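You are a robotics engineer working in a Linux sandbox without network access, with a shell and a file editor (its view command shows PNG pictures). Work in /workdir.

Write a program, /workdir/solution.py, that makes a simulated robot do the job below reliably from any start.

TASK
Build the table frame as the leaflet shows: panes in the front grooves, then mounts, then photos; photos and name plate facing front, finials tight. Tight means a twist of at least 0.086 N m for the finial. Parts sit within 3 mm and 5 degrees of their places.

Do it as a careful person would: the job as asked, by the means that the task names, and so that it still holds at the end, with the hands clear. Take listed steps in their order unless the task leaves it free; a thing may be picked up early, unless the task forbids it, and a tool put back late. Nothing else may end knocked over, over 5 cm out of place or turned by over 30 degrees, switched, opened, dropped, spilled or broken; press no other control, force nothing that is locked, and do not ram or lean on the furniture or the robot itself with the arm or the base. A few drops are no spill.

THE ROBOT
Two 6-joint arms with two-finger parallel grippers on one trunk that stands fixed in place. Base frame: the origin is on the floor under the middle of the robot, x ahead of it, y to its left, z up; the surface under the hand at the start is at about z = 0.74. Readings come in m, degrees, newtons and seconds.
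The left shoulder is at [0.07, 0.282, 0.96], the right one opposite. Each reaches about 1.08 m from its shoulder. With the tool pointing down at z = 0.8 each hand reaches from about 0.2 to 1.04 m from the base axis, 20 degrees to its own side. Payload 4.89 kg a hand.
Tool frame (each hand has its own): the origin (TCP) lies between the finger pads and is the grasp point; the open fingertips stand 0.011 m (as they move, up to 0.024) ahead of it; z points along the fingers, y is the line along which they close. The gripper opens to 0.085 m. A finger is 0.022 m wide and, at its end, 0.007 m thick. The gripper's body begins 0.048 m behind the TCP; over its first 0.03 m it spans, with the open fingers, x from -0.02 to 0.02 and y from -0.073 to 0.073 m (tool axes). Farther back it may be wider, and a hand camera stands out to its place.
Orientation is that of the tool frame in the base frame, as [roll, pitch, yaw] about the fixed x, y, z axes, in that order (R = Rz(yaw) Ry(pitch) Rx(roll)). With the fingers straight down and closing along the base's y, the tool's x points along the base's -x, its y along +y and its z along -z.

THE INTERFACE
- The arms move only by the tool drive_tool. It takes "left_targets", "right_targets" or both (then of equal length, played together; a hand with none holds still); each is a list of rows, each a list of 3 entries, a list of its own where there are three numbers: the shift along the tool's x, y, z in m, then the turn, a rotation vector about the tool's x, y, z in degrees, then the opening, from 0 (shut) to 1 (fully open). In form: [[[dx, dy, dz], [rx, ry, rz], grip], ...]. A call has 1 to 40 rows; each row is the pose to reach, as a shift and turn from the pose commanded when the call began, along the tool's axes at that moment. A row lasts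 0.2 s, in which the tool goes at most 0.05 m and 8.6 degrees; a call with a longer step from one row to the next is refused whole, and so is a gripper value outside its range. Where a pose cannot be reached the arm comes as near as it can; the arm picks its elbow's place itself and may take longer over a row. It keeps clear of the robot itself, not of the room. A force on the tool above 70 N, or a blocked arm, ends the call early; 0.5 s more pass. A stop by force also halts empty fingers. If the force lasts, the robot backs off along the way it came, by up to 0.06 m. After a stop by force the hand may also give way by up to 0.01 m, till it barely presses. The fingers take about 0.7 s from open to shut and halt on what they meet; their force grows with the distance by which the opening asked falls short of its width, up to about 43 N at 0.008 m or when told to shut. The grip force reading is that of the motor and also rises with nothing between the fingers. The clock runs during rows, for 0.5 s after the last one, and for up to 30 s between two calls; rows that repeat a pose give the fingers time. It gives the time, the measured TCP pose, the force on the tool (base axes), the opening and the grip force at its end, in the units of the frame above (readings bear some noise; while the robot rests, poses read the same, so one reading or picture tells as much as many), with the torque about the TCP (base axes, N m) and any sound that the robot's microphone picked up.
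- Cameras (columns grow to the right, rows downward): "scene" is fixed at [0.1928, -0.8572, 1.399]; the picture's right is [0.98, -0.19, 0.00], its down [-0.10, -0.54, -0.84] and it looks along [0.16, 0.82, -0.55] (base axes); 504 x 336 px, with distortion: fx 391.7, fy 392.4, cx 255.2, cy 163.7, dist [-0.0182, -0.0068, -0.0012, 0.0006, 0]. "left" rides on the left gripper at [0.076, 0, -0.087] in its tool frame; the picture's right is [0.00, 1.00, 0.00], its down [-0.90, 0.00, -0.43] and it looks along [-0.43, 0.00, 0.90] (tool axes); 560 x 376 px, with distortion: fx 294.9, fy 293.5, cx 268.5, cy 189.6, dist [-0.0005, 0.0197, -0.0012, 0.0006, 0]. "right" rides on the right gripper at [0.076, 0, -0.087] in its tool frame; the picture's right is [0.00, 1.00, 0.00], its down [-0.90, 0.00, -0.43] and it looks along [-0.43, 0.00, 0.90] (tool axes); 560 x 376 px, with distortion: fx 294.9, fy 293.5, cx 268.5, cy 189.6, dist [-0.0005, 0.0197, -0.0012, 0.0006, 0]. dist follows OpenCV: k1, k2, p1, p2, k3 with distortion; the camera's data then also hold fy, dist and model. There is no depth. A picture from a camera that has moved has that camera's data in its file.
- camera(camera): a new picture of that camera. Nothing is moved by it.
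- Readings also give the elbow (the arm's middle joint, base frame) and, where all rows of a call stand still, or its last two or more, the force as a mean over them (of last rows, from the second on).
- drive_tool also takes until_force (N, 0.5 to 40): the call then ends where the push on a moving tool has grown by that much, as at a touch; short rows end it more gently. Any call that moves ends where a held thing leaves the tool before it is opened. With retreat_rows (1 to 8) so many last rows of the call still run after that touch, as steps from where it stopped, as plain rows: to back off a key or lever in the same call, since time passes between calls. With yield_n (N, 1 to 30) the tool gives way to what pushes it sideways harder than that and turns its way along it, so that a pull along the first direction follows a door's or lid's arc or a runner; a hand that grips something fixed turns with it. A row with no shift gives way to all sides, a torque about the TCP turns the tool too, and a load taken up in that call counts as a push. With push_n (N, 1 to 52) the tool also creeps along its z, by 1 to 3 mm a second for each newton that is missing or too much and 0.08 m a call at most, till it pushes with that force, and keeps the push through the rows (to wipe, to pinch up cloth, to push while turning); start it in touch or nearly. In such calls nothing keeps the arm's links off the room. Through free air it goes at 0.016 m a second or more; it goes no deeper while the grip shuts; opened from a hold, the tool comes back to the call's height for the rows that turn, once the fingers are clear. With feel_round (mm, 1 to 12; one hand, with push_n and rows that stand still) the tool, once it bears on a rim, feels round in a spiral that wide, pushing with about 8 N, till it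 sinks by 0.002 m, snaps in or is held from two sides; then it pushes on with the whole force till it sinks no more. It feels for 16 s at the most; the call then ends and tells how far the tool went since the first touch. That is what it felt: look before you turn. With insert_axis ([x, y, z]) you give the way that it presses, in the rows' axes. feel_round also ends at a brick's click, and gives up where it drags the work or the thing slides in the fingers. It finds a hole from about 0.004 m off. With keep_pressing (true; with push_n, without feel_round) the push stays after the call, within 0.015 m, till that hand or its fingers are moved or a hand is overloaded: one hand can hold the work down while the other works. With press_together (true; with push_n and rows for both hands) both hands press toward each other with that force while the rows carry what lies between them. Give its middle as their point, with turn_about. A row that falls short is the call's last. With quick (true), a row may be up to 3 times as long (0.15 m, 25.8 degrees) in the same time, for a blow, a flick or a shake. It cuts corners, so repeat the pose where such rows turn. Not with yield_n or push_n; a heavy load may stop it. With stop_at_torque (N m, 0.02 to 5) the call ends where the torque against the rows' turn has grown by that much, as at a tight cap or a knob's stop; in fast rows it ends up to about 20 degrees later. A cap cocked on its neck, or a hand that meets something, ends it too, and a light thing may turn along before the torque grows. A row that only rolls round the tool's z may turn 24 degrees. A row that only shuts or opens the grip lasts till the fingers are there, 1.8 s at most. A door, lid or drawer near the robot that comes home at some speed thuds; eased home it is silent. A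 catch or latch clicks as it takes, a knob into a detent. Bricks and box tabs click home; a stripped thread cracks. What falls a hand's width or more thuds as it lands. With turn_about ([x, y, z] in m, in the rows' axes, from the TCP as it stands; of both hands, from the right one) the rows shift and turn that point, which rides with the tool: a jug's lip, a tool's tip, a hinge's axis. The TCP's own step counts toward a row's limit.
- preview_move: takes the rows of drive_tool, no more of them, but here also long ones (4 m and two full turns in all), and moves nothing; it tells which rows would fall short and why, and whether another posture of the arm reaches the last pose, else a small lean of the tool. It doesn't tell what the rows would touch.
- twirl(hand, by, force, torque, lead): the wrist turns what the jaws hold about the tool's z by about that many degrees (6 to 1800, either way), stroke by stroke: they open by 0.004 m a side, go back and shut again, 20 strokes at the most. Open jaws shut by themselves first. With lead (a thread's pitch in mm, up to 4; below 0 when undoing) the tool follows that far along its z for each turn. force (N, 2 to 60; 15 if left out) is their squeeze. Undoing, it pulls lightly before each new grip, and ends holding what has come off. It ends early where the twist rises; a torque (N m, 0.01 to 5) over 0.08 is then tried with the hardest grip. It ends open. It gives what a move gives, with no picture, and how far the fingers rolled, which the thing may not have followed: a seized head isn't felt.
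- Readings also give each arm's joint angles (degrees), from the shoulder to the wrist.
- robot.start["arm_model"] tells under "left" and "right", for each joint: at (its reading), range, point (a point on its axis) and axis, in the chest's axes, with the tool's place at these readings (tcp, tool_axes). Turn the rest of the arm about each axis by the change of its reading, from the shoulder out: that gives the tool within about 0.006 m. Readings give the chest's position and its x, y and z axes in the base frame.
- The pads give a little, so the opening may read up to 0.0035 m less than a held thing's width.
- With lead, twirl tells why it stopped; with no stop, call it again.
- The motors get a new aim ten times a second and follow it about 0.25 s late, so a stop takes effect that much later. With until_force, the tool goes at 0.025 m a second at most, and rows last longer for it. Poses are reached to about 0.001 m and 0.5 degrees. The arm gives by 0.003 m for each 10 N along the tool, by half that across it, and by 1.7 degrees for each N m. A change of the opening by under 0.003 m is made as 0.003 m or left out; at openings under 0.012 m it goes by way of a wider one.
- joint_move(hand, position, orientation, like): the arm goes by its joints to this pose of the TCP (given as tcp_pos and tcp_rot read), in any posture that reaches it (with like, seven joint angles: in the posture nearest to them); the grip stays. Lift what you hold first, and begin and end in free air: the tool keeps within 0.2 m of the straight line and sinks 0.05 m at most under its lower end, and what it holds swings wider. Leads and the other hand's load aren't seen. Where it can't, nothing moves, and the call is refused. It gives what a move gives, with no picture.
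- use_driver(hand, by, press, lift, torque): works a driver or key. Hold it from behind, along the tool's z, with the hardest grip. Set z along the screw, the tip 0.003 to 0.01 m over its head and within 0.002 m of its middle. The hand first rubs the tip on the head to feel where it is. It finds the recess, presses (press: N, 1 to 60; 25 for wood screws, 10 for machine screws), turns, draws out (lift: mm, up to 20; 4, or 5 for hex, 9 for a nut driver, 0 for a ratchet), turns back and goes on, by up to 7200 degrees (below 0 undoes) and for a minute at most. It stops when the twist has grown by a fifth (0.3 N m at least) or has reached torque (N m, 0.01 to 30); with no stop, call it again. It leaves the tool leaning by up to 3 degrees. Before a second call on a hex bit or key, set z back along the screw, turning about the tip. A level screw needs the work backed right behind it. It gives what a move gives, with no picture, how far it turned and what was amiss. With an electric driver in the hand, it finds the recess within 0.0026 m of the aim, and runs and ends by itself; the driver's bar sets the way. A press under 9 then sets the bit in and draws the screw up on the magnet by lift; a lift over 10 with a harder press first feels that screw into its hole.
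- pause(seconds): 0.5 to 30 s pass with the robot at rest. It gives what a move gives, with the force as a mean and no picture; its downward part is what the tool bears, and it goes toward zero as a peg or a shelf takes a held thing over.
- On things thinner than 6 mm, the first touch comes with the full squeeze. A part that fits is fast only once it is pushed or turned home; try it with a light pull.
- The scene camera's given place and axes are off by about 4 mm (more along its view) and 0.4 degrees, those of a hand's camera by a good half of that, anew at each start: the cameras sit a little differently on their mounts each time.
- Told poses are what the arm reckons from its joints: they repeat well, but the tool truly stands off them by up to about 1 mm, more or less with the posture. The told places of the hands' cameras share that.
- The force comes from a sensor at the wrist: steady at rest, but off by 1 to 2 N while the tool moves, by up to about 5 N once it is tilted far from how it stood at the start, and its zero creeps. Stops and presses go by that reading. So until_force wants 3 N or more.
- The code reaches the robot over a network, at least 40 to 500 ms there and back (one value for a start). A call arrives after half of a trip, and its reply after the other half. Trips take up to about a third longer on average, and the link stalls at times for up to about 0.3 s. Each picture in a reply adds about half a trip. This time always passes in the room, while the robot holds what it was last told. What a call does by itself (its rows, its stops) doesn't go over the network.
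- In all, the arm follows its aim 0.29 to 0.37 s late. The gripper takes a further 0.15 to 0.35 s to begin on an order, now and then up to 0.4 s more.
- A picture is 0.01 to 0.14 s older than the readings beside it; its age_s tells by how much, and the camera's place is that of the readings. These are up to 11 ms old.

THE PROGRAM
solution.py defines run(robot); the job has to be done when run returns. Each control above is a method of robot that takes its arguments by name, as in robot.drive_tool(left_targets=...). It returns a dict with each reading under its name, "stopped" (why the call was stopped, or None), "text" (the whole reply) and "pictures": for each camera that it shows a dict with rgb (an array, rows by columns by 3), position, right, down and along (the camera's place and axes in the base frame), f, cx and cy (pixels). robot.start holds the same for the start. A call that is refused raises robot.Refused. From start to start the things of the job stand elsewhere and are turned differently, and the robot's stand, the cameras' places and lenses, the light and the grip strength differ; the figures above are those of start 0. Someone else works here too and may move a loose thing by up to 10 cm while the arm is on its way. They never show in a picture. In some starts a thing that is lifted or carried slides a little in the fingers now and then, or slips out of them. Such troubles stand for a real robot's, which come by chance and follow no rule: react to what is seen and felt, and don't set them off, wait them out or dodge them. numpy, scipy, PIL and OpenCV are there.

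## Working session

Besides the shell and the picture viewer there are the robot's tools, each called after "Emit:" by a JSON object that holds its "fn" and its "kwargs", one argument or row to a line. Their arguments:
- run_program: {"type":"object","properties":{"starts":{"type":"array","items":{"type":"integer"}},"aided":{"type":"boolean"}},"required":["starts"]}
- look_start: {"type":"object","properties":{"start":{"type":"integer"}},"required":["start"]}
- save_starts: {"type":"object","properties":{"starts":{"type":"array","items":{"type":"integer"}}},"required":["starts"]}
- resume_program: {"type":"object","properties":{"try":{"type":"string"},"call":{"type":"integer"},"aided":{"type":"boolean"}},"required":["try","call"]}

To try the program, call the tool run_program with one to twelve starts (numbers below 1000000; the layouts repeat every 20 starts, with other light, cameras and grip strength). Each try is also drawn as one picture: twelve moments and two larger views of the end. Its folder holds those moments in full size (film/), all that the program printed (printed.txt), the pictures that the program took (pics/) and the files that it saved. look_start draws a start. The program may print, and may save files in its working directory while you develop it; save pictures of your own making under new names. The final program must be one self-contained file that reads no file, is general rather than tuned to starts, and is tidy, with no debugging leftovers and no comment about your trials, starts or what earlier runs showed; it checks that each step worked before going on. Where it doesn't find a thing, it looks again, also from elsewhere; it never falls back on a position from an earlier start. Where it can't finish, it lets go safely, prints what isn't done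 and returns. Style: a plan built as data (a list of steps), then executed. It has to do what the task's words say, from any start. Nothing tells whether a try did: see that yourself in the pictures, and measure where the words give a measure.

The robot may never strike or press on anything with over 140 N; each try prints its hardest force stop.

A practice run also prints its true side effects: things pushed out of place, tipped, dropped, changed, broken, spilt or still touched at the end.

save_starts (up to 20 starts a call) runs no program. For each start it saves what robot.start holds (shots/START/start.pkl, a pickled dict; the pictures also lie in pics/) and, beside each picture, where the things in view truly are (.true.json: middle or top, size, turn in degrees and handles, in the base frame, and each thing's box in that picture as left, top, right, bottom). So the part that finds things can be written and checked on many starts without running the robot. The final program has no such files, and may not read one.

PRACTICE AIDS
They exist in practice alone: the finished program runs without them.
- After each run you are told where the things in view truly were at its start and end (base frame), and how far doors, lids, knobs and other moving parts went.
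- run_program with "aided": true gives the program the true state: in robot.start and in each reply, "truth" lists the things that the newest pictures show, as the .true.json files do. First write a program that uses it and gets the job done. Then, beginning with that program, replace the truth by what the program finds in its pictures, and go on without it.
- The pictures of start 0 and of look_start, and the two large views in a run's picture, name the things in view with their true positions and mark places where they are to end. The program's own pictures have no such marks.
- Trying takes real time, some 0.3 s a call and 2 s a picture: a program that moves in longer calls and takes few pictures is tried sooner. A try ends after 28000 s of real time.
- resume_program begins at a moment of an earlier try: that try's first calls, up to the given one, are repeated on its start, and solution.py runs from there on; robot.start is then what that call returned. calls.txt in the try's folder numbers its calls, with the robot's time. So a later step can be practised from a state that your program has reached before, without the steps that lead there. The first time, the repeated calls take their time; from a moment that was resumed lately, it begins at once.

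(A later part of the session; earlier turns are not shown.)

View /workdir/v/scene1.png

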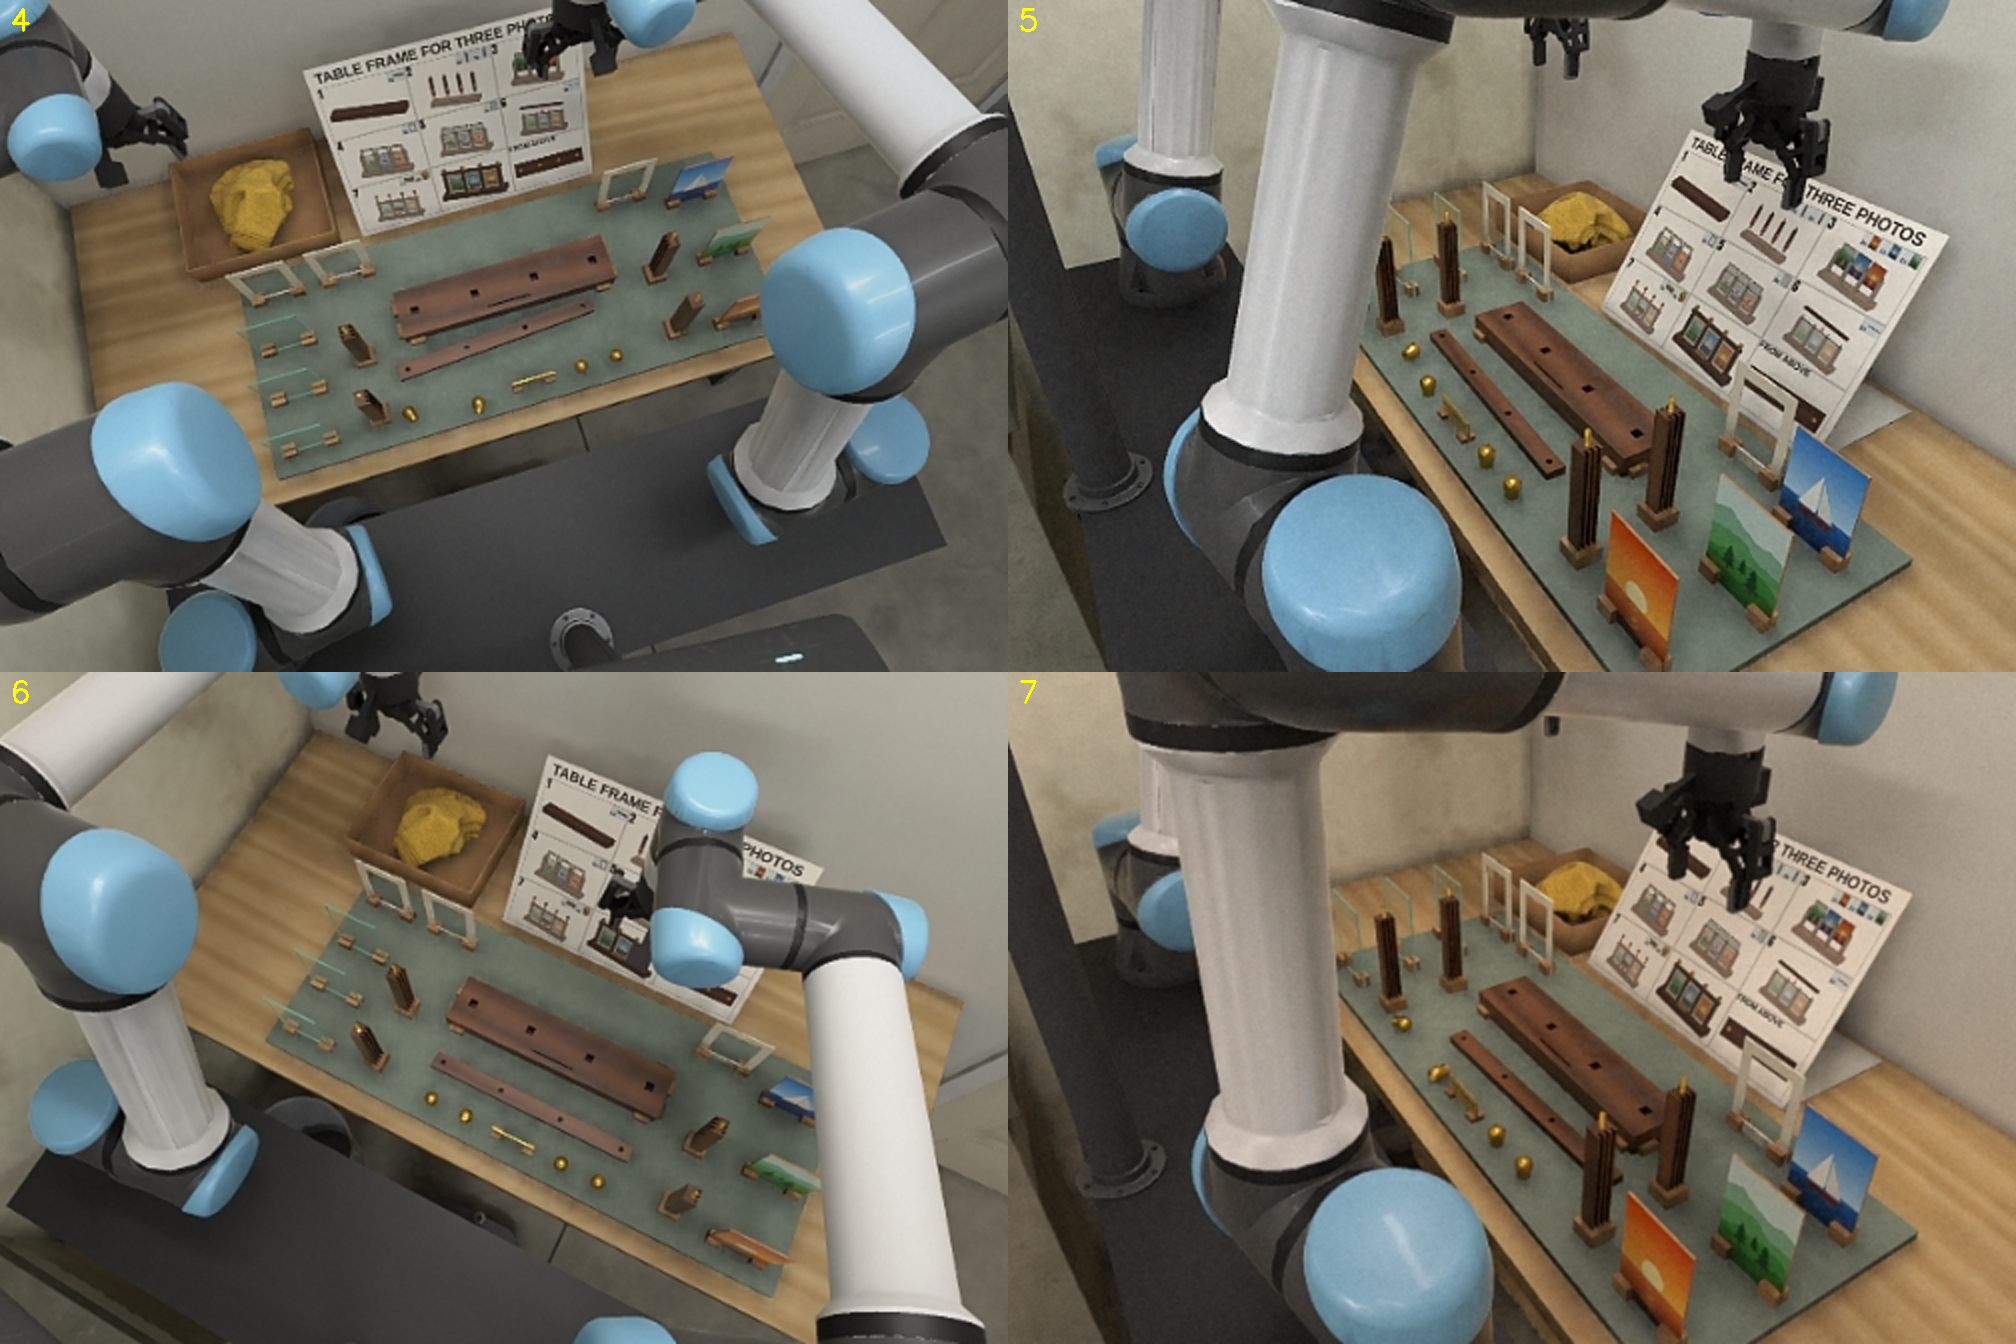

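```bash
cd /workdir; python3 -c "
import pickle,cv2,numpy as np
ims=[]
for s in range(8,20):
    d=pickle.load(open(f'shots/{s}/start.pkl','rb'))
    im=d['pictures']['scene']['rgb'][:,:,::-1].copy()
    im=cv2.resize(im,(630,420),interpolation=cv2.INTER_CUBIC)
    cv2.putText(im,str(s),(10,30),0,1,(0,255,255),2)
    ims.append(im)
cv2.imwrite('v/a.png',np.vstack([np.hstack(ims[i:i+3]) for i in range(0,12,3)]))
for s in range(20):
    d=pickle.load(open(f'shots/{s}/start.pkl','rb'))
    print(s,[(c,p['rgb'].shape,p['f'],p['cx'],p['cy'],list(p['dist'])) for c,p in d['pictures'].items() if c!='scene'][0], d['left_tcp_rot'], d['left_joint angles'],d['right_joint angles'])
"
cat > solution.py <<'EOF'
import numpy as np, pickle, time
from scipy.spatial.transform import Rotation as Rot

def R_of(rpy): return Rot.from_euler('xyz', rpy, degrees=True).as_matrix()
DOWN = np.diag([-1.,1.,-1.])
def Rz(a): return Rot.from_euler('z', a, degrees=True).as_matrix()
def Ry(a): return Rot.from_euler('y', a, degrees=True).as_matrix()
def Rx(a): return Rot.from_euler('x', a, degrees=True).as_matrix()

def run(robot):
    cmd = {h: (np.array(robot.start[h+'_tcp_pos']), R_of(robot.start[h+'_tcp_rot'])) for h in ('left','right')}
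    log = []
    def move(h, p, R, g=1.0):
        p0, R0 = cmd[h]
        d = R0.T @ (np.array(p) - p0); r = Rot.from_matrix(R0.T @ R).as_rotvec(degrees=True)
        n = int(max(np.linalg.norm(d)/0.04, np.linalg.norm(r)/8)) + 1
        rows = [[list(d*k/n), list(r*k/n), g] for k in range(1, n+1)]
        t=time.time()
        out = robot.drive_tool(**{h+'_targets': rows+[rows[-1]]})
        cmd[h] = (np.array(p), R)
        print(h, p, out[h+'_tcp_pos'], out[h+'_tcp_rot'], out['stopped'], list(out['pictures']), out[h+'_joint angles'], time.time()-t)
        return out
    def shot(h, name):
        t=time.time()
        o = robot.camera(camera=h)
        log.append((name, o['pictures'][h], o.get('truth')))
        print(name, list(o.keys()), time.time()-t)
    o = move('left', [0.45, 0.33, 1.08], DOWN)
    print(o['text'])
    move('right', [0.55, -0.05, 1.03], DOWN @ Ry(25))
    shot('right', 'leaf0')
    move('right', [0.60, -0.05, 1.03], DOWN @ Ry(0))
    shot('right', 'leaf1')
    move('right', [0.45, -0.05, 1.0], DOWN @ Ry(25))
    shot('right', 'a')
    move('right', [0.45, -0.05, 1.0], DOWN)
    shot('right', 'b')
    move('right', [0.35, -0.33, 1.02], DOWN)
    shot('right', 'c')
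    move('left', [0.35, 0.25, 1.02], DOWN)
    shot('left', 'd')
    pickle.dump(log, open('log.pkl','wb'))
EOF
```

```text
0 ('right', (376, 560, 3), 294.9, 268.5, 189.6, [np.float64(-0.0005), np.float64(0.0197), np.float64(-0.0012), np.float64(0.0006), np.float64(0.0)]) [-180.0, 0.1, -180.0] [-4.0, 13.6, 0.0, 93.4, 107.1, 90.0, -4.1] [8.2, 21.5, 0.0, 83.3, 104.8, 89.9, 8.3]
1 ('right', (376, 560, 3), 294.9, 268.5, 189.6, [np.float64(-0.0005), np.float64(0.0197), np.float64(-0.0012), np.float64(0.0006), np.float64(0.0)]) [180.0, 0.0, -180.0] [-13.3, 15.1, 0.0, 81.4, 96.5, 90.0, -13.2] [10.4, 10.0, 0.0, 98.5, 108.5, 90.0, 10.4]
2 ('right', (376, 560, 3), 294.9, 268.5, 189.6, [np.float64(-0.0005), np.float64(0.0197), np.float64(-0.0012), np.float64(0.0006), np.float64(0.0)]) [-180.0, 0.1, 179.9] [1.8, 4.1, 0.0, 98.8, 102.9, 90.0, 1.7] [6.3, -3.1, 0.0, 100.0, 96.9, 90.0, 6.3]
3 ('right', (376, 560, 3), 294.9, 268.5, 189.6, [np.float64(-0.0005), np.float64(0.0197), np.float64(-0.0012), np.float64(0.0006), np.float64(0.0)]) [180.0, 0.0, -180.0] [6.3, -0.9, 0.0, 109.0, 108.1, 90.0, 6.3] [18.2, 10.0, 0.0, 92.0, 102.1, 90.0, 18.2]
4 ('right', (376, 560, 3), 294.9, 268.5, 189.6, [np.float64(-0.0005), np.float64(0.0197), np.float64(-0.0012), np.float64(0.0006), np.float64(0.0)]) [179.9, -0.3, 179.7] [-8.6, 14.2, 0.0, 85.4, 99.4, 90.1, -8.9] [7.2, 16.8, 0.0, 83.5, 100.2, 90.0, 7.2]
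5 ('right', (376, 560, 3), 294.9, 268.5, 189.6, [np.float64(-0.0005), np.float64(0.0197), np.float64(-0.0012), np.float64(0.0006), np.float64(0.0)]) [-180.0, 0.0, 179.9] [-2.0, 15.4, 0.0, 83.3, 98.7, 90.0, -2.0] [12.0, 20.3, 0.0, 81.4, 101.6, 90.0, 12.0]
6 ('right', (376, 560, 3), 294.9, 268.5, 189.6, [np.float64(-0.0005), np.float64(0.0197), np.float64(-0.0012), np.float64(0.0006), np.float64(0.0)]) [180.0, 0.0, 180.0] [-4.0, 20.5, 0.0, 82.7, 103.2, 90.0, -4.0] [18.5, 10.2, 0.0, 91.0, 101.2, 90.0, 18.5]
7 ('right', (376, 560, 3), 294.9, 268.5, 189.6, [np.float64(-0.0005), np.float64(0.0197), np.float64(-0.0012), np.float64(0.0006), np.float64(0.0)]) [180.0, 0.0, -179.9] [-5.4, 12.5, 0.0, 84.9, 97.3, 90.0, -5.4] [11.9, 3.5, 0.0, 99.8, 103.3, 90.0, 11.8]
8 ('right', (376, 560, 3), 294.9, 268.5, 189.6, [np.float64(-0.0005), np.float64(0.0197), np.float64(-0.0012), np.float64(0.0006), np.float64(0.0)]) [180.0, 0.0, 180.0] [-6.7, -2.1, 0.0, 107.0, 104.9, 90.0, -6.7] [16.4, 7.6, 0.0, 91.4, 99.0, 90.0, 16.4]
9 ('right', (376, 560, 3), 294.9, 268.5, 189.6, [np.float64(-0.0005), np.float64(0.0197), np.float64(-0.0012), np.float64(0.0006), np.float64(0.0)]) [-180.0, 0.0, -180.0] [3.8, -4.5, 0.0, 107.7, 103.3, 90.0, 3.8] [10.5, 16.9, 0.0, 81.9, 98.8, 90.0, 10.4]
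10 ('right', (376, 560, 3), 294.9, 268.5, 189.6, [np.float64(-0.0005), np.float64(0.0197), np.float64(-0.0012), np.float64(0.0006), np.float64(0.0)]) [-179.8, 0.0, 179.9] [-2.0, 10.3, 0.0, 97.4, 107.6, 89.8, -2.1] [17.6, 9.5, 0.0, 93.3, 102.7, 90.1, 17.6]
11 ('right', (376, 560, 3), 294.9, 268.5, 189.6, [np.float64(-0.0005), np.float64(0.0197), np.float64(-0.0012), np.float64(0.0006), np.float64(0.0)]) [-180.0, 0.0, -180.0] [-24.3, -2.4, 0.0, 109.8, 107.4, 90.0, -24.3] [23.2, 16.5, 0.0, 88.7, 105.2, 90.0, 23.2]
12 ('right', (376, 560, 3), 294.9, 268.5, 189.6, [np.float64(-0.0005), np.float64(0.0197), np.float64(-0.0012), np.float64(0.0006), np.float64(0.0)]) [180.0, 0.0, 179.9] [-6.4, -7.8, 0.0, 105.3, 97.6, 90.0, -6.5] [16.4, 23.0, 0.0, 79.8, 102.9, 90.0, 16.4]
13 ('right', (376, 560, 3), 294.9, 268.5, 189.6, [np.float64(-0.0005), np.float64(0.0197), np.float64(-0.0012), np.float64(0.0006), np.float64(0.0)]) [180.0, 0.0, 180.0] [-6.4, -1.0, 0.0, 100.0, 99.0, 90.0, -6.4] [11.0, 1.6, 0.0, 95.0, 96.6, 90.0, 11.0]
14 ('right', (376, 560, 3), 294.9, 268.5, 189.6, [np.float64(-0.0005), np.float64(0.0197), np.float64(-0.0012), np.float64(0.0006), np.float64(0.0)]) [-180.0, 0.0, -180.0] [-13.8, 11.8, 0.0, 89.6, 101.5, 90.0, -13.8] [19.0, 12.2, 0.0, 95.0, 107.1, 90.0, 19.0]
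15 ('right', (376, 560, 3), 294.9, 268.5, 189.6, [np.float64(-0.0005), np.float64(0.0197), np.float64(-0.0012), np.float64(0.0006), np.float64(0.0)]) [180.0, 0.0, 180.0] [3.6, 8.9, 0.0, 99.0, 107.9, 90.0, 3.6] [-5.1, 12.9, 0.0, 88.5, 101.4, 90.0, -5.1]
16 ('right', (376, 560, 3), 294.9, 268.5, 189.6, [np.float64(-0.0005), np.float64(0.0197), np.float64(-0.0012), np.float64(0.0006), np.float64(0.0)]) [180.0, 0.0, 180.0] [-11.5, 1.2, 0.0, 109.6, 110.8, 90.0, -11.5] [15.6, 13.5, 0.0, 92.1, 105.8, 90.0, 15.6]
17 ('right', (376, 560, 3), 294.9, 268.5, 189.6, [np.float64(-0.0005), np.float64(0.0197), np.float64(-0.0012), np.float64(0.0006), np.float64(0.0)]) [180.0, 0.0, 180.0] [-13.0, 2.9, 0.0, 108.2, 111.0, 90.0, -13.0] [13.2, 10.6, 0.0, 87.5, 98.1, 89.9, 13.2]
18 ('right', (376, 560, 3), 294.9, 268.5, 189.6, [np.float64(-0.0005), np.float64(0.0197), np.float64(-0.0012), np.float64(0.0006), np.float64(0.0)]) [180.0, 0.1, 180.0] [-2.0, 4.3, 0.0, 97.5, 101.9, 90.0, -2.0] [11.7, 2.2, 0.0, 93.9, 96.2, 90.0, 11.7]
19 ('right', (376, 560, 3), 294.9, 268.5, 189.6, [np.float64(-0.0005), np.float64(0.0197), np.float64(-0.0012), np.float64(0.0006), np.float64(0.0)]) [-180.0, 0.0, -179.8] [-9.0, 10.4, 0.0, 87.3, 97.7, 90.0, -8.8] [1.6, 21.0, 0.0, 81.7, 102.7, 90.0, 1.6]
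```

View /workdir/v/a.png

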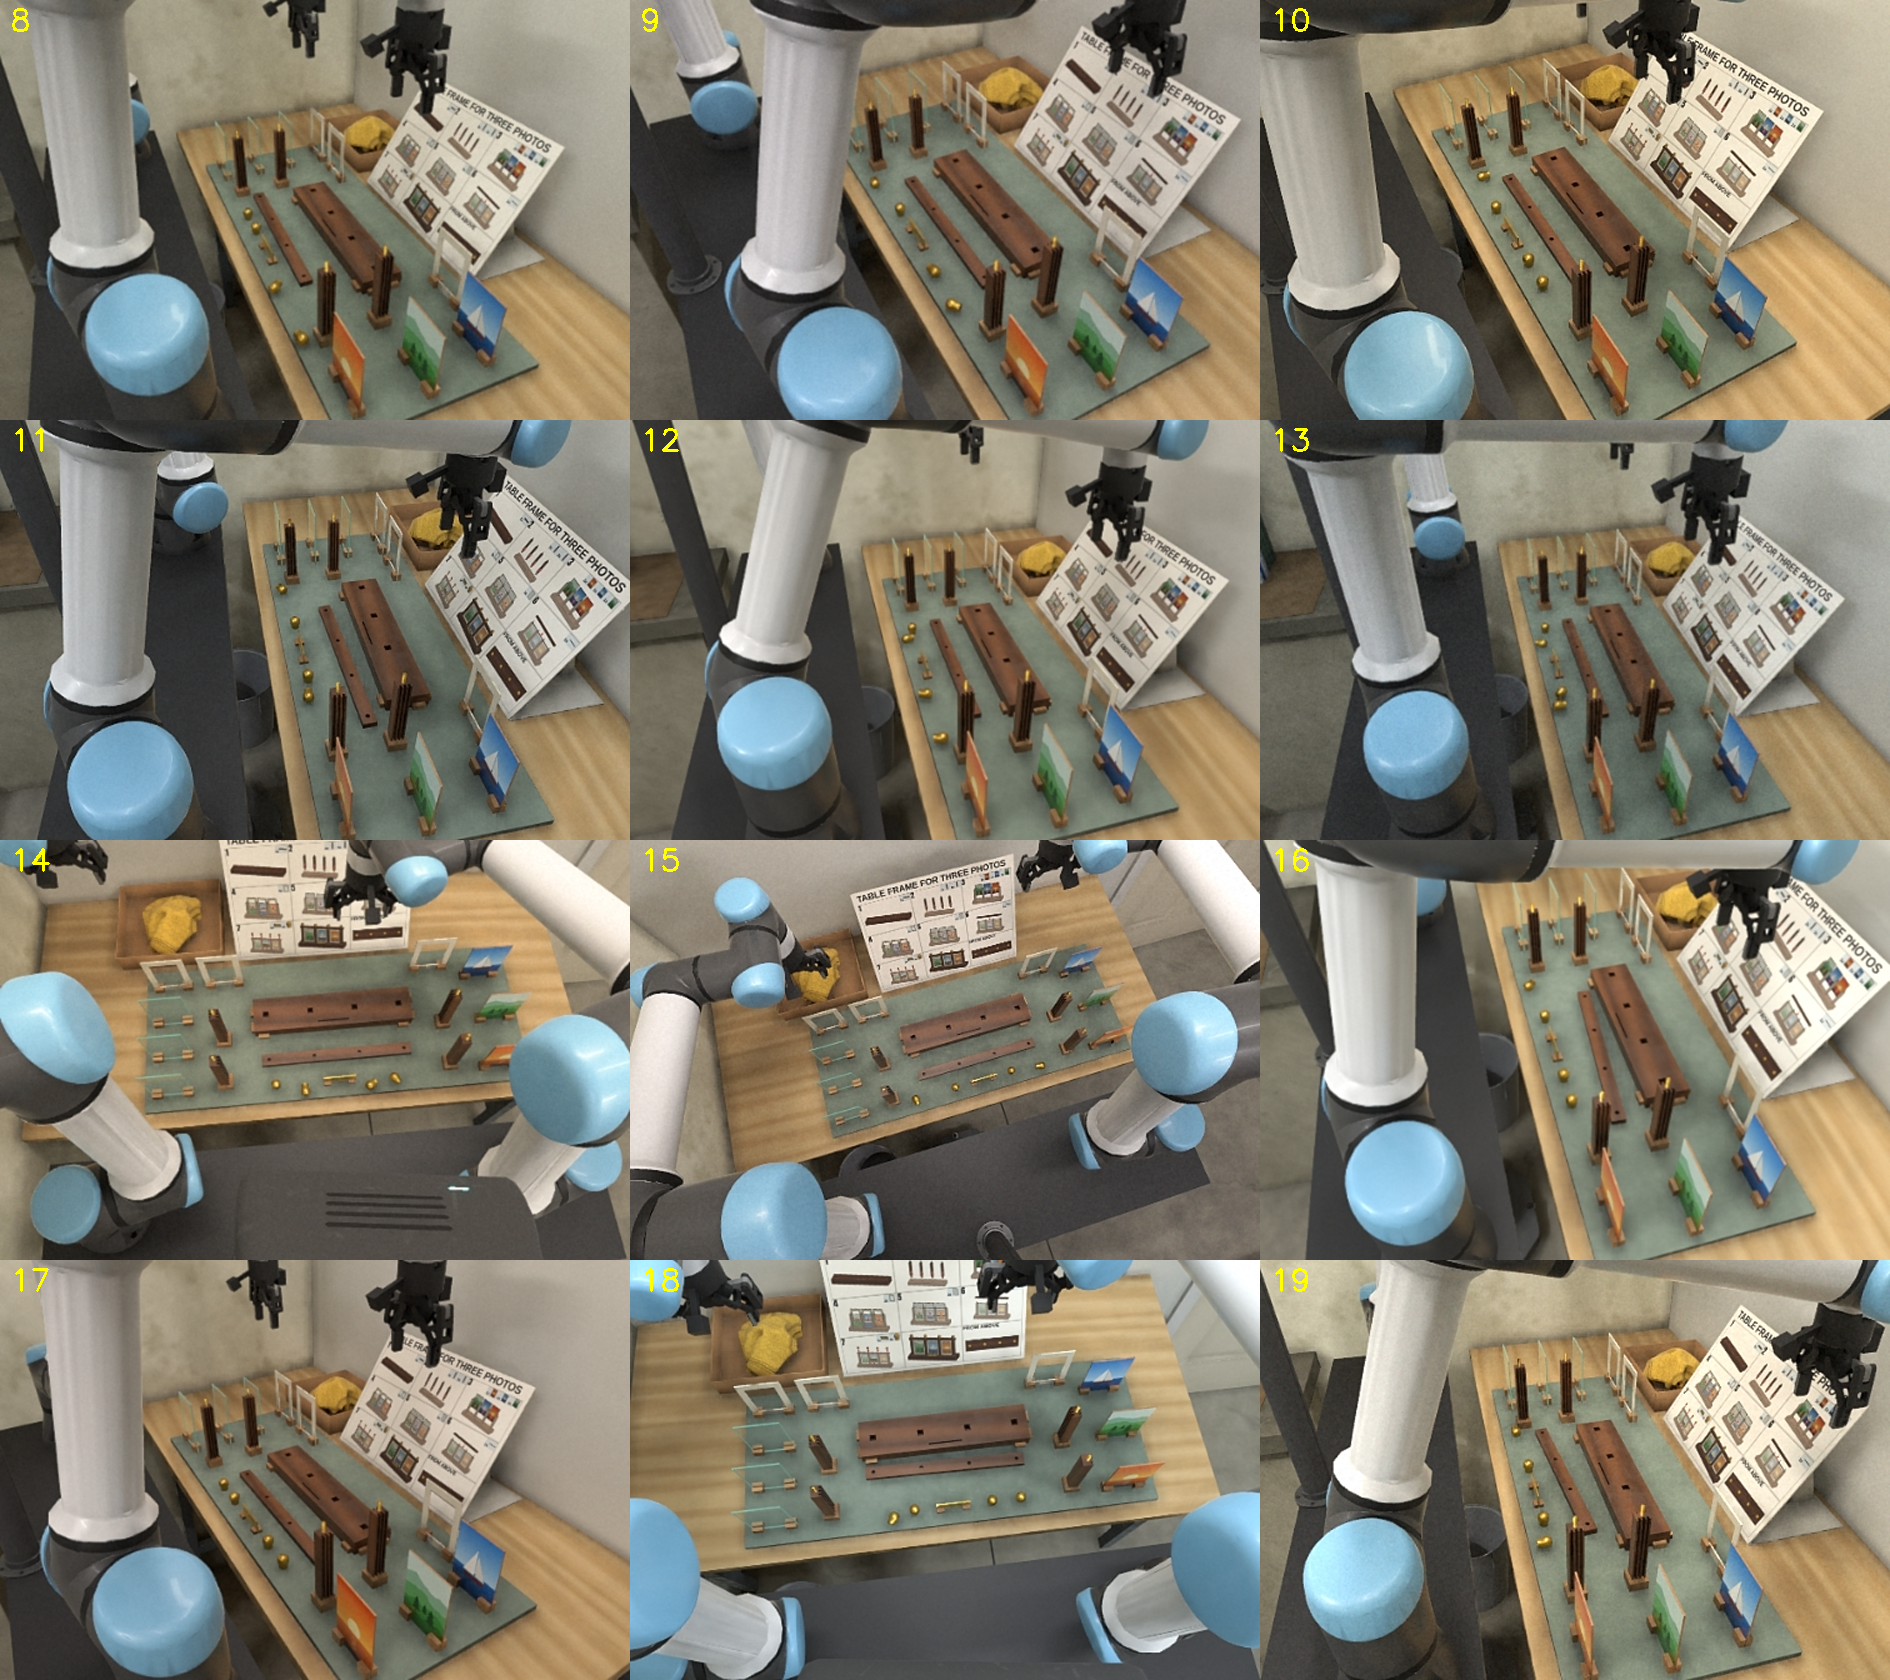

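```bash
cd /workdir; python3 - <<'EOF'
s=open('solution.py').read()
a=s.index("    move('right', [0.55, -0.05, 1.03]")
b=s.index("    pickle.dump")
s=s[:a]+'''    move('right', [0.55, -0.05, 1.05], DOWN)
    for i,(p,t) in enumerate([([0.66,-0.05,0.99],-20),([0.68,-0.13,0.99],-20),([0.68,0.03,0.99],-20),([0.62,-0.13,0.89],-20),([0.62,0.03,0.89],-20)]):
        p=np.array(p)-[0.03,0,0]
        move('right', p, DOWN @ Ry(t))
        shot('right', 'leaf%d'%i)
    move('right', [0.45, -0.05, 1.0], DOWN @ Ry(25))
    shot('right', 'a')
    move('right', [0.40, -0.05, 0.95], DOWN)
    shot('right', 'b')
    move('right', [0.35, -0.33, 1.02], DOWN)
    shot('right', 'c')
    move('left', [0.35, 0.25, 1.02], DOWN)
    shot('left', 'd')
'''+s[b:]
open('solution.py','w').write(s)
EOF
```

```text
(no output)
```

Emit:
{"fn": "run_program", "kwargs": {
  "starts": [0],
  "aided": true
}}

```text
start 0: the program ran to its end; ended at 26 s after 20 calls; force stops 0; side effects: none; picture: runs/002_start0/film.png
truly, at the start (base frame, m): end post middle [0.317, 0.2, 0.835], turned -90.0 degrees; double grooved post middle [0.417, 0.2, 0.835], turned -90.0 degrees; double grooved post middle [0.417, -0.3, 0.835], turned -90.0 degrees; end post middle [0.317, -0.3, 0.835], turned -90.0 degrees; small pane middle [0.302, 0.315, 0.815], turned -90.0 degrees; small window mount middle [0.562, 0.315, 0.815], turned -90.0 degrees; hill photo middle [0.417, -0.422, 0.815], turned -90.0 degrees; small pane middle [0.387, 0.315, 0.815], turned -90.0 degrees; small window mount middle [0.562, 0.195, 0.815], turned -90.0 degrees; boat photo middle [0.532, -0.408, 0.815], turned -90.0 degrees; small pane middle [0.472, 0.315, 0.815], turned -90.0 degrees; small window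 mount middle [0.562, -0.29, 0.815], turned -90.0 degrees; sunset photo middle [0.302, -0.408, 0.815], turned -90.0 degrees; top rail middle [0.359, -0.05, 0.758], turned -90.0 degrees; name plate middle [0.299, -0.05, 0.767], turned -90.0 degrees; finial middle [0.299, 0.09, 0.765], turned -90.0 degrees
truly, at the end (base frame, m): end post middle [0.317, 0.2, 0.835], turned -90.0 degrees; double grooved post middle [0.417, 0.2, 0.835], turned -90.0 degrees; double grooved post middle [0.417, -0.3, 0.835], turned -90.0 degrees; end post middle [0.317, -0.3, 0.835], turned -90.0 degrees; small pane middle [0.302, 0.315, 0.815], turned -90.0 degrees; small window mount middle [0.562, 0.315, 0.815], turned -90.0 degrees; hill photo middle [0.417, -0.422, 0.815], turned -90.0 degrees; small pane middle [0.387, 0.315, 0.815], turned -90.0 degrees; small window mount middle [0.562, 0.195, 0.815], turned -90.0 degrees; boat photo middle [0.532, -0.408, 0.815], turned -90.0 degrees; small pane middle [0.472, 0.315, 0.815], turned -90.0 degrees; small window mount middle [0.562, -0.29, 0.815], turned -90.0 degrees; sunset photo middle [0.302, -0.408, 0.815], turned -90.0 degrees; top rail middle [0.359, -0.05, 0.758], turned -90.0 degrees; name plate middle [0.299, -0.05, 0.767], turned -90.0 degrees; finial middle [0.299, 0.09, 0.765], turned -90.0 degrees
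3]
right_tcp_rot: [179.9, -0.1, 179.9]
right_ft_force: [-0.4, 0.0, 0.2]
right_ft_torque: [0.0, -0.06, 0.0]
right_gripper_width: 0.0851
right_grip_force: 0.1
right_joint angles: [8.2, 21.5, 0.0, 83.3, 104.8, 89.9, 8.3]
right_elbow: [0.2131, -0.3911, 1.355]
left joints allow a turn about the tool's z of: [160.0, -180.0]
chest position: [0.0001, 0.0, 0.9601]
chest axes: [[1.0, 0.0001, -0.0001], [-0.0001, 1.0, 0.0], [0.0001, 0.0, 1.0]]
right [0.55, -0.05, 1.05] [0.5496, -0.0494, 1.05] [180.0, 0.0, 179.9] None [] [24.5, 15.7, 0.0, 85.7, 101.3, 90.0, 24.6] 1.3658099174499512
right [ 0.63 -0.05  0.99] [0.6295, -0.0495, 0.9903] [-179.9, 19.9, 179.9] None [] [24.6, 20.6, 0.0, 95.2, 134.0, 98.3, 23.4] 1.1046736240386963
leaf0 ['stopped', 'text', 'taken', 'truth', 'pictures'] 0.7037985324859619
right [ 0.65 -0.13  0.99] [0.65, -0.13, 0.9901] [-179.9, 19.9, 179.9] None [] [16.5, 17.4, 0.0, 100.1, 136.6, 95.6, 15.7] 1.1076529026031494
leaf1 ['stopped', 'text', 'taken', 'truth', 'pictures'] 0.5055761337280273
right [0.65 0.03 0.99] [0.65, 0.03, 0.9892] [-179.8, 19.9, 179.9] None [] [30.2, 28.9, 0.0, 82.7, 128.9, 100.0, 28.8] 1.2654249668121338
leaf2 ['stopped', 'text', 'taken', 'truth', 'pictures'] 0.493593692779541
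right [ 0.59 -0.13  0.89] [0.5902, -0.1304, 0.8905] [180.0, 19.9, 179.9] None [] [18.4, 19.6, 0.0, 115.0, 153.5, 96.2, 17.4] 1.387392282485962
leaf3 ['stopped', 'text', 'taken', 'truth', 'pictures'] 0.6663765907287598
right [0.59 0.03 0.89] [0.5901, 0.0302, 0.8896] [-179.8, 19.9, 179.9] None [] [33.0, 30.3, 0.0, 97.2, 144.3, 100.8, 31.5] 1.3047502040863037
leaf4 ['stopped', 'text', 'taken', 'truth', 'pictures'] 0.5297951698303223
right [0.45, -0.05, 1.0] [0.4498, -0.05, 0.9995] [-179.9, -24.9, 179.9] None [] [24.4, 18.0, 0.0, 87.7, 82.7, 80.1, 22.4] 1.5360972881317139
a ['stopped', 'text', 'taken', 'truth', 'pictures'] 0.8112328052520752
right [0.4, -0.05, 0.95] [0.4, -0.0494, 0.9498] [179.9, 0.2, 180.0] None [] [32.0, 5.6, 0.0, 113.6, 119.5, 90.1, 32.0] 1.2882349491119385
b ['stopped', 'text', 'taken', 'truth', 'pictures'] 0.6325428485870361
right [0.35, -0.33, 1.02] [0.3493, -0.3294, 1.0196] [179.8, 0.2, 180.0] None [] [-9.1, -30.5, 0.0, 130.1, 99.7, 89.8, -9.1] 1.710090160369873
c ['stopped', 'text', 'taken', 'truth', 'pictures'] 0.8047890663146973
left [0.35, 0.25, 1.02] [0.3497, 0.2505, 1.02] [-180.0, 0.1, -180.0] None [] [6.8, -24.4, 0.0, 126.9, 102.7, 90.0, 6.8] 1.2898917198181152
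d ['stopped', 'text', 'taken', 'truth', 'pictures'] 0.6118736267089844
```

```bash
cd /workdir; ls -R runs | head -60; cat runs/002_start0/printed.txt | head -30; cat runs/002_start0/calls.txt | cut -c1-200| head; python3 -c "
import pickle,cv2,numpy as np
L=pickle.load(open('runs/002_start0/log.pkl','rb'))
ims={n:cv2.resize(p['rgb'][::-1,::-1,::-1],None,fx=1.8,fy=1.8,interpolation=cv2.INTER_CUBIC) for n,p,t in L}
cv2.imwrite('v/a.png',np.vstack([np.hstack([ims['leaf2'],ims['leaf1']]),np.hstack([ims['leaf4'],ims['leaf3']])]))
cv2.imwrite('v/b.png',np.vstack([np.hstack([ims['a'],ims['b']]),np.hstack([ims['d'],ims['c']])]))
for n,p,t in L:
    if n in 'ab': print(n,t)
"
```

```text
runs:
002_start0

runs/002_start0:
calls.txt
film
film.png
log.pkl
pics
printed.txt
solution.py

runs/002_start0/film:
00_0s.png
01_0s.png
02_6s.png
03_6s.png
04_13s.png
05_13s.png
06_18s.png
07_18s.png
08_24s.png
09_24s.png
10_26s.png
11_26s.png

runs/002_start0/pics:
000_left.json
000_left.png
000_right.json
000_right.png
000_scene.json
000_scene.png
005_right.json
005_right.png
007_right.json
007_right.png
009_right.json
009_right.png
012_right.json
012_right.png
014_right.json
014_right.png
017_right.json
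017_right.png
019_right.json
019_right.png
022_right.json
022_right.png
024_left.json
024_left.png
left [0.45, 0.33, 1.08] [0.4496, 0.3303, 1.08] [-180.0, 0.1, -180.0] None [] [-6.7, -15.4, 0.0, 112.4, 97.2, 89.9, -6.7] 1.465198040008545
clock: 2.2
left_tcp_pos: [0.4496, 0.3303, 1.08]
left_tcp_rot: [-180.0, 0.1, -180.0]
left_ft_force: [-0.1, 0.7, 0.9]
left_ft_torque: [-0.11, -0.03, 0.0]
left_gripper_width: 0.0851
left_grip_force: 0.0
left_joint angles: [-6.7, -15.4, 0.0, 112.4, 97.2, 89.9, -6.7]
left_elbow: [-0.051, 0.4, 1.37]
right_tcp_pos: [0.6695, -0.1966, 1.013]
right_tcp_rot: [179.9, -0.1, 179.9]
right_ft_force: [-0.4, 0.0, 0.2]
right_ft_torque: [0.0, -0.06, 0.0]
right_gripper_width: 0.0851
right_grip_force: 0.1
right_joint angles: [8.2, 21.5, 0.0, 83.3, 104.8, 89.9, 8.3]
right_elbow: [0.2131, -0.3911, 1.355]
left joints allow a turn about the tool's z of: [160.0, -180.0]
chest position: [0.0001, 0.0, 0.9601]
chest axes: [[1.0, 0.0001, -0.0001], [-0.0001, 1.0, 0.0], [0.0001, 0.0, 1.0]]
right [0.55, -0.05, 1.05] [0.5496, -0.0494, 1.05] [180.0, 0.0, 179.9] None [] [24.5, 15.7, 0.0, 85.7, 101.3, 90.0, 24.6] 1.3658099174499512
right [ 0.63 -0.05  0.99] [0.6295, -0.0495, 0.9903] [-179.9, 19.9, 179.9] None [] [24.6, 20.6, 0.0, 95.2, 134.0, 98.3, 23.4] 1.1046736240386963
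leaf0 ['stopped', 'text', 'taken', 'truth', 'pictures'] 0.7037985324859619
right [ 0.65 -0.13  0.99] [0.65, -0.13, 0.9901] [-179.9, 19.9, 179.9] None [] [16.5, 17.4, 0.0, 100.1, 136.6, 95.6, 15.7] 1.1076529026031494
leaf1 ['stopped', 'text', 'taken', 'truth', 'pictures'] 0.5055761337280273
right [0.65 0.03 0.99] [0.65, 0.03, 0.9892] [-179.8, 19.9, 179.9] None [] [30.2, 28.9, 0.0, 82.7, 128.9, 100.0, 28.8] 1.2654249668121338
leaf2 ['stopped', 'text', 'taken', 'truth', 'pictures'] 0.493593692779541
right [ 0.59 -0.13  0.89] [0.5902, -0.1304, 0.8905] [180.0, 19.9, 179.9] None [] [18.4, 19.6, 0.0, 115.0, 153.5, 96.2, 17.4] 1.387392282485962
leaf3 ['stopped', 'text', 'taken', 'truth', 'pictures'] 0.6663765907287598
1 2.2 s drive_tool
2 4.3 s drive_tool
3 6.1 s drive_tool
4 6.3 s camera
5 8.2 s drive_tool
6 8.5 s camera
7 10.5 s drive_tool
8 10.8 s camera
9 13.1 s drive_tool
10 13.3 s camera
a [{'name': 'end post', 'centre': [0.317, 0.2, 0.835], 'size': [0.02, 0.023, 0.166], 'yaw': -90.0, 'tilt': 0, 'foot_top_z': [0.752, 0.918]}, {'name': 'double grooved post', 'centre': [0.417, 0.2, 0.835], 'size': [0.02, 0.023, 0.166], 'yaw': -90.0, 'tilt': 0, 'foot_top_z': [0.752, 0.918]}, {'name': 'double grooved post', 'centre': [0.417, -0.3, 0.835], 'size': [0.02, 0.023, 0.166], 'yaw': -90.0, 'tilt': 0, 'foot_top_z': [0.752, 0.918]}, {'name': 'end post', 'centre': [0.317, -0.3, 0.835], 'size': [0.02, 0.023, 0.166], 'yaw': -90.0, 'tilt': 0, 'foot_top_z': [0.752, 0.918]}, {'name': 'small pane', 'centre': [0.302, 0.315, 0.815], 'size': [0.089, 0.002, 0.127], 'yaw': -90.0, 'tilt': 0, 'foot_top_z': [0.752, 0.879]}, {'name': 'small window mount', 'centre': [0.562, 0.315, 0.815], 'size': [0.089, 0.003, 0.127], 'yaw': -90.0, 'tilt': 0, 'foot_top_z': [0.752, 0.879]}, {'name': 'hill photo', 'centre':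 [0.417, -0.422, 0.815], 'size': [0.089, 0.003, 0.127], 'yaw': -90.0, 'tilt': 0, 'foot_top_z': [0.752, 0.879]}, {'name': 'small pane', 'centre': [0.387, 0.315, 0.815], 'size': [0.089, 0.002, 0.127], 'yaw': -90.0, 'tilt': 0, 'foot_top_z': [0.752, 0.879]}, {'name': 'small window mount', 'centre': [0.562, 0.195, 0.815], 'size': [0.089, 0.003, 0.127], 'yaw': -90.0, 'tilt': 0, 'foot_top_z': [0.752, 0.879]}, {'name': 'boat photo', 'centre': [0.532, -0.408, 0.815], 'size': [0.089, 0.003, 0.127], 'yaw': -90.0, 'tilt': 0, 'foot_top_z': [0.752, 0.879]}, {'name': 'small pane', 'centre': [0.472, 0.315, 0.815], 'size': [0.089, 0.002, 0.127], 'yaw': -90.0, 'tilt': 0, 'foot_top_z': [0.752, 0.879]}, {'name': 'small window mount', 'centre': [0.562, -0.29, 0.815], 'size': [0.089, 0.003, 0.127], 'yaw': -90.0, 'tilt': 0, 'foot_top_z': [0.752, 0.879]}, {'name': 'sunset photo', 'centre': [0.302, -0.408, 0.815], 'size': [0.089, 0.003, 0.127], 'yaw': -90.0, 'tilt': 0, 'foot_top_z': [0.752, 0.879]}, {'name': 'top rail', 'centre': [0.359, -0.05, 0.758], 'size': [0.336, 0.026, 0.012], 'yaw': -90.0, 'tilt': 0, 'foot_top_z': [0.752, 0.764]}, {'name': 'name plate', 'centre': [0.299, -0.05, 0.767], 'size': [0.07, 0.002, 0.03], 'yaw': -90.0, 'tilt': 0, 'foot_top_z': [0.752, 0.782]}, {'name': 'finial', 'centre': [0.299, 0.09, 0.765], 'size': [0.021, 0.021, 0.026], 'yaw': -90.0, 'tilt': 0, 'foot_top_z': [0.752, 0.778]}]
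b [{'name': 'end post', 'centre': [0.317, 0.2, 0.835], 'size': [0.02, 0.023, 0.166], 'yaw': -90.0, 'tilt': 0, 'foot_top_z': [0.752, 0.918]}, {'name': 'double grooved post', 'centre': [0.417, 0.2, 0.835], 'size': [0.02, 0.023, 0.166], 'yaw': -90.0, 'tilt': 0, 'foot_top_z': [0.752, 0.918]}, {'name': 'double grooved post', 'centre': [0.417, -0.3, 0.835], 'size': [0.02, 0.023, 0.166], 'yaw': -90.0, 'tilt': 0, 'foot_top_z': [0.752, 0.918]}, {'name': 'end post', 'centre': [0.317, -0.3, 0.835], 'size': [0.02, 0.023, 0.166], 'yaw': -90.0, 'tilt': 0, 'foot_top_z': [0.752, 0.918]}, {'name': 'small pane', 'centre': [0.302, 0.315, 0.815], 'size': [0.089, 0.002, 0.127], 'yaw': -90.0, 'tilt': 0, 'foot_top_z': [0.752, 0.879]}, {'name': 'small window mount', 'centre': [0.562, 0.315, 0.815], 'size': [0.089, 0.003, 0.127], 'yaw': -90.0, 'tilt': 0, 'foot_top_z': [0.752, 0.879]}, {'name': 'hill photo', 'centre': [0.417, -0.422, 0.815], 'size': [0.089, 0.003, 0.127], 'yaw': -90.0, 'tilt': 0, 'foot_top_z': [0.752, 0.879]}, {'name': 'small pane', 'centre': [0.387, 0.315, 0.815], 'size': [0.089, 0.002, 0.127], 'yaw': -90.0, 'tilt': 0, 'foot_top_z': [0.752, 0.879]}, {'name': 'small window mount', 'centre': [0.562, 0.195, 0.815], 'size': [0.089, 0.003, 0.127], 'yaw': -90.0, 'tilt': 0, 'foot_top_z': [0.752, 0.879]}, {'name': 'boat photo', 'centre': [0.532, -0.408, 0.815], 'size': [0.089, 0.003, 0.127], 'yaw': -90.0, 'tilt': 0, 'foot_top_z': [0.752, 0.879]}, {'name': 'small pane', 'centre': [0.472, 0.315, 0.815], 'size': [0.089, 0.002, 0.127], 'yaw': -90.0, 'tilt': 0, 'foot_top_z': [0.752, 0.879]}, {'name': 'small window mount', 'centre': [0.562, -0.29, 0.815], 'size': [0.089, 0.003, 0.127], 'yaw': -90.0, 'tilt': 0, 'foot_top_z': [0.752, 0.879]}, {'name': 'sunset photo', 'centre': [0.302, -0.408, 0.815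], 'size': [0.089, 0.003, 0.127], 'yaw': -90.0, 'tilt': 0, 'foot_top_z': [0.752, 0.879]}, {'name': 'top rail', 'centre': [0.359, -0.05, 0.758], 'size': [0.336, 0.026, 0.012], 'yaw': -90.0, 'tilt': 0, 'foot_top_z': [0.752, 0.764]}, {'name': 'name plate', 'centre': [0.299, -0.05, 0.767], 'size': [0.07, 0.002, 0.03], 'yaw': -90.0, 'tilt': 0, 'foot_top_z': [0.752, 0.782]}, {'name': 'finial', 'centre': [0.299, 0.09, 0.765], 'size': [0.021, 0.021, 0.026], 'yaw': -90.0, 'tilt': 0, 'foot_top_z': [0.752, 0.778]}]
```

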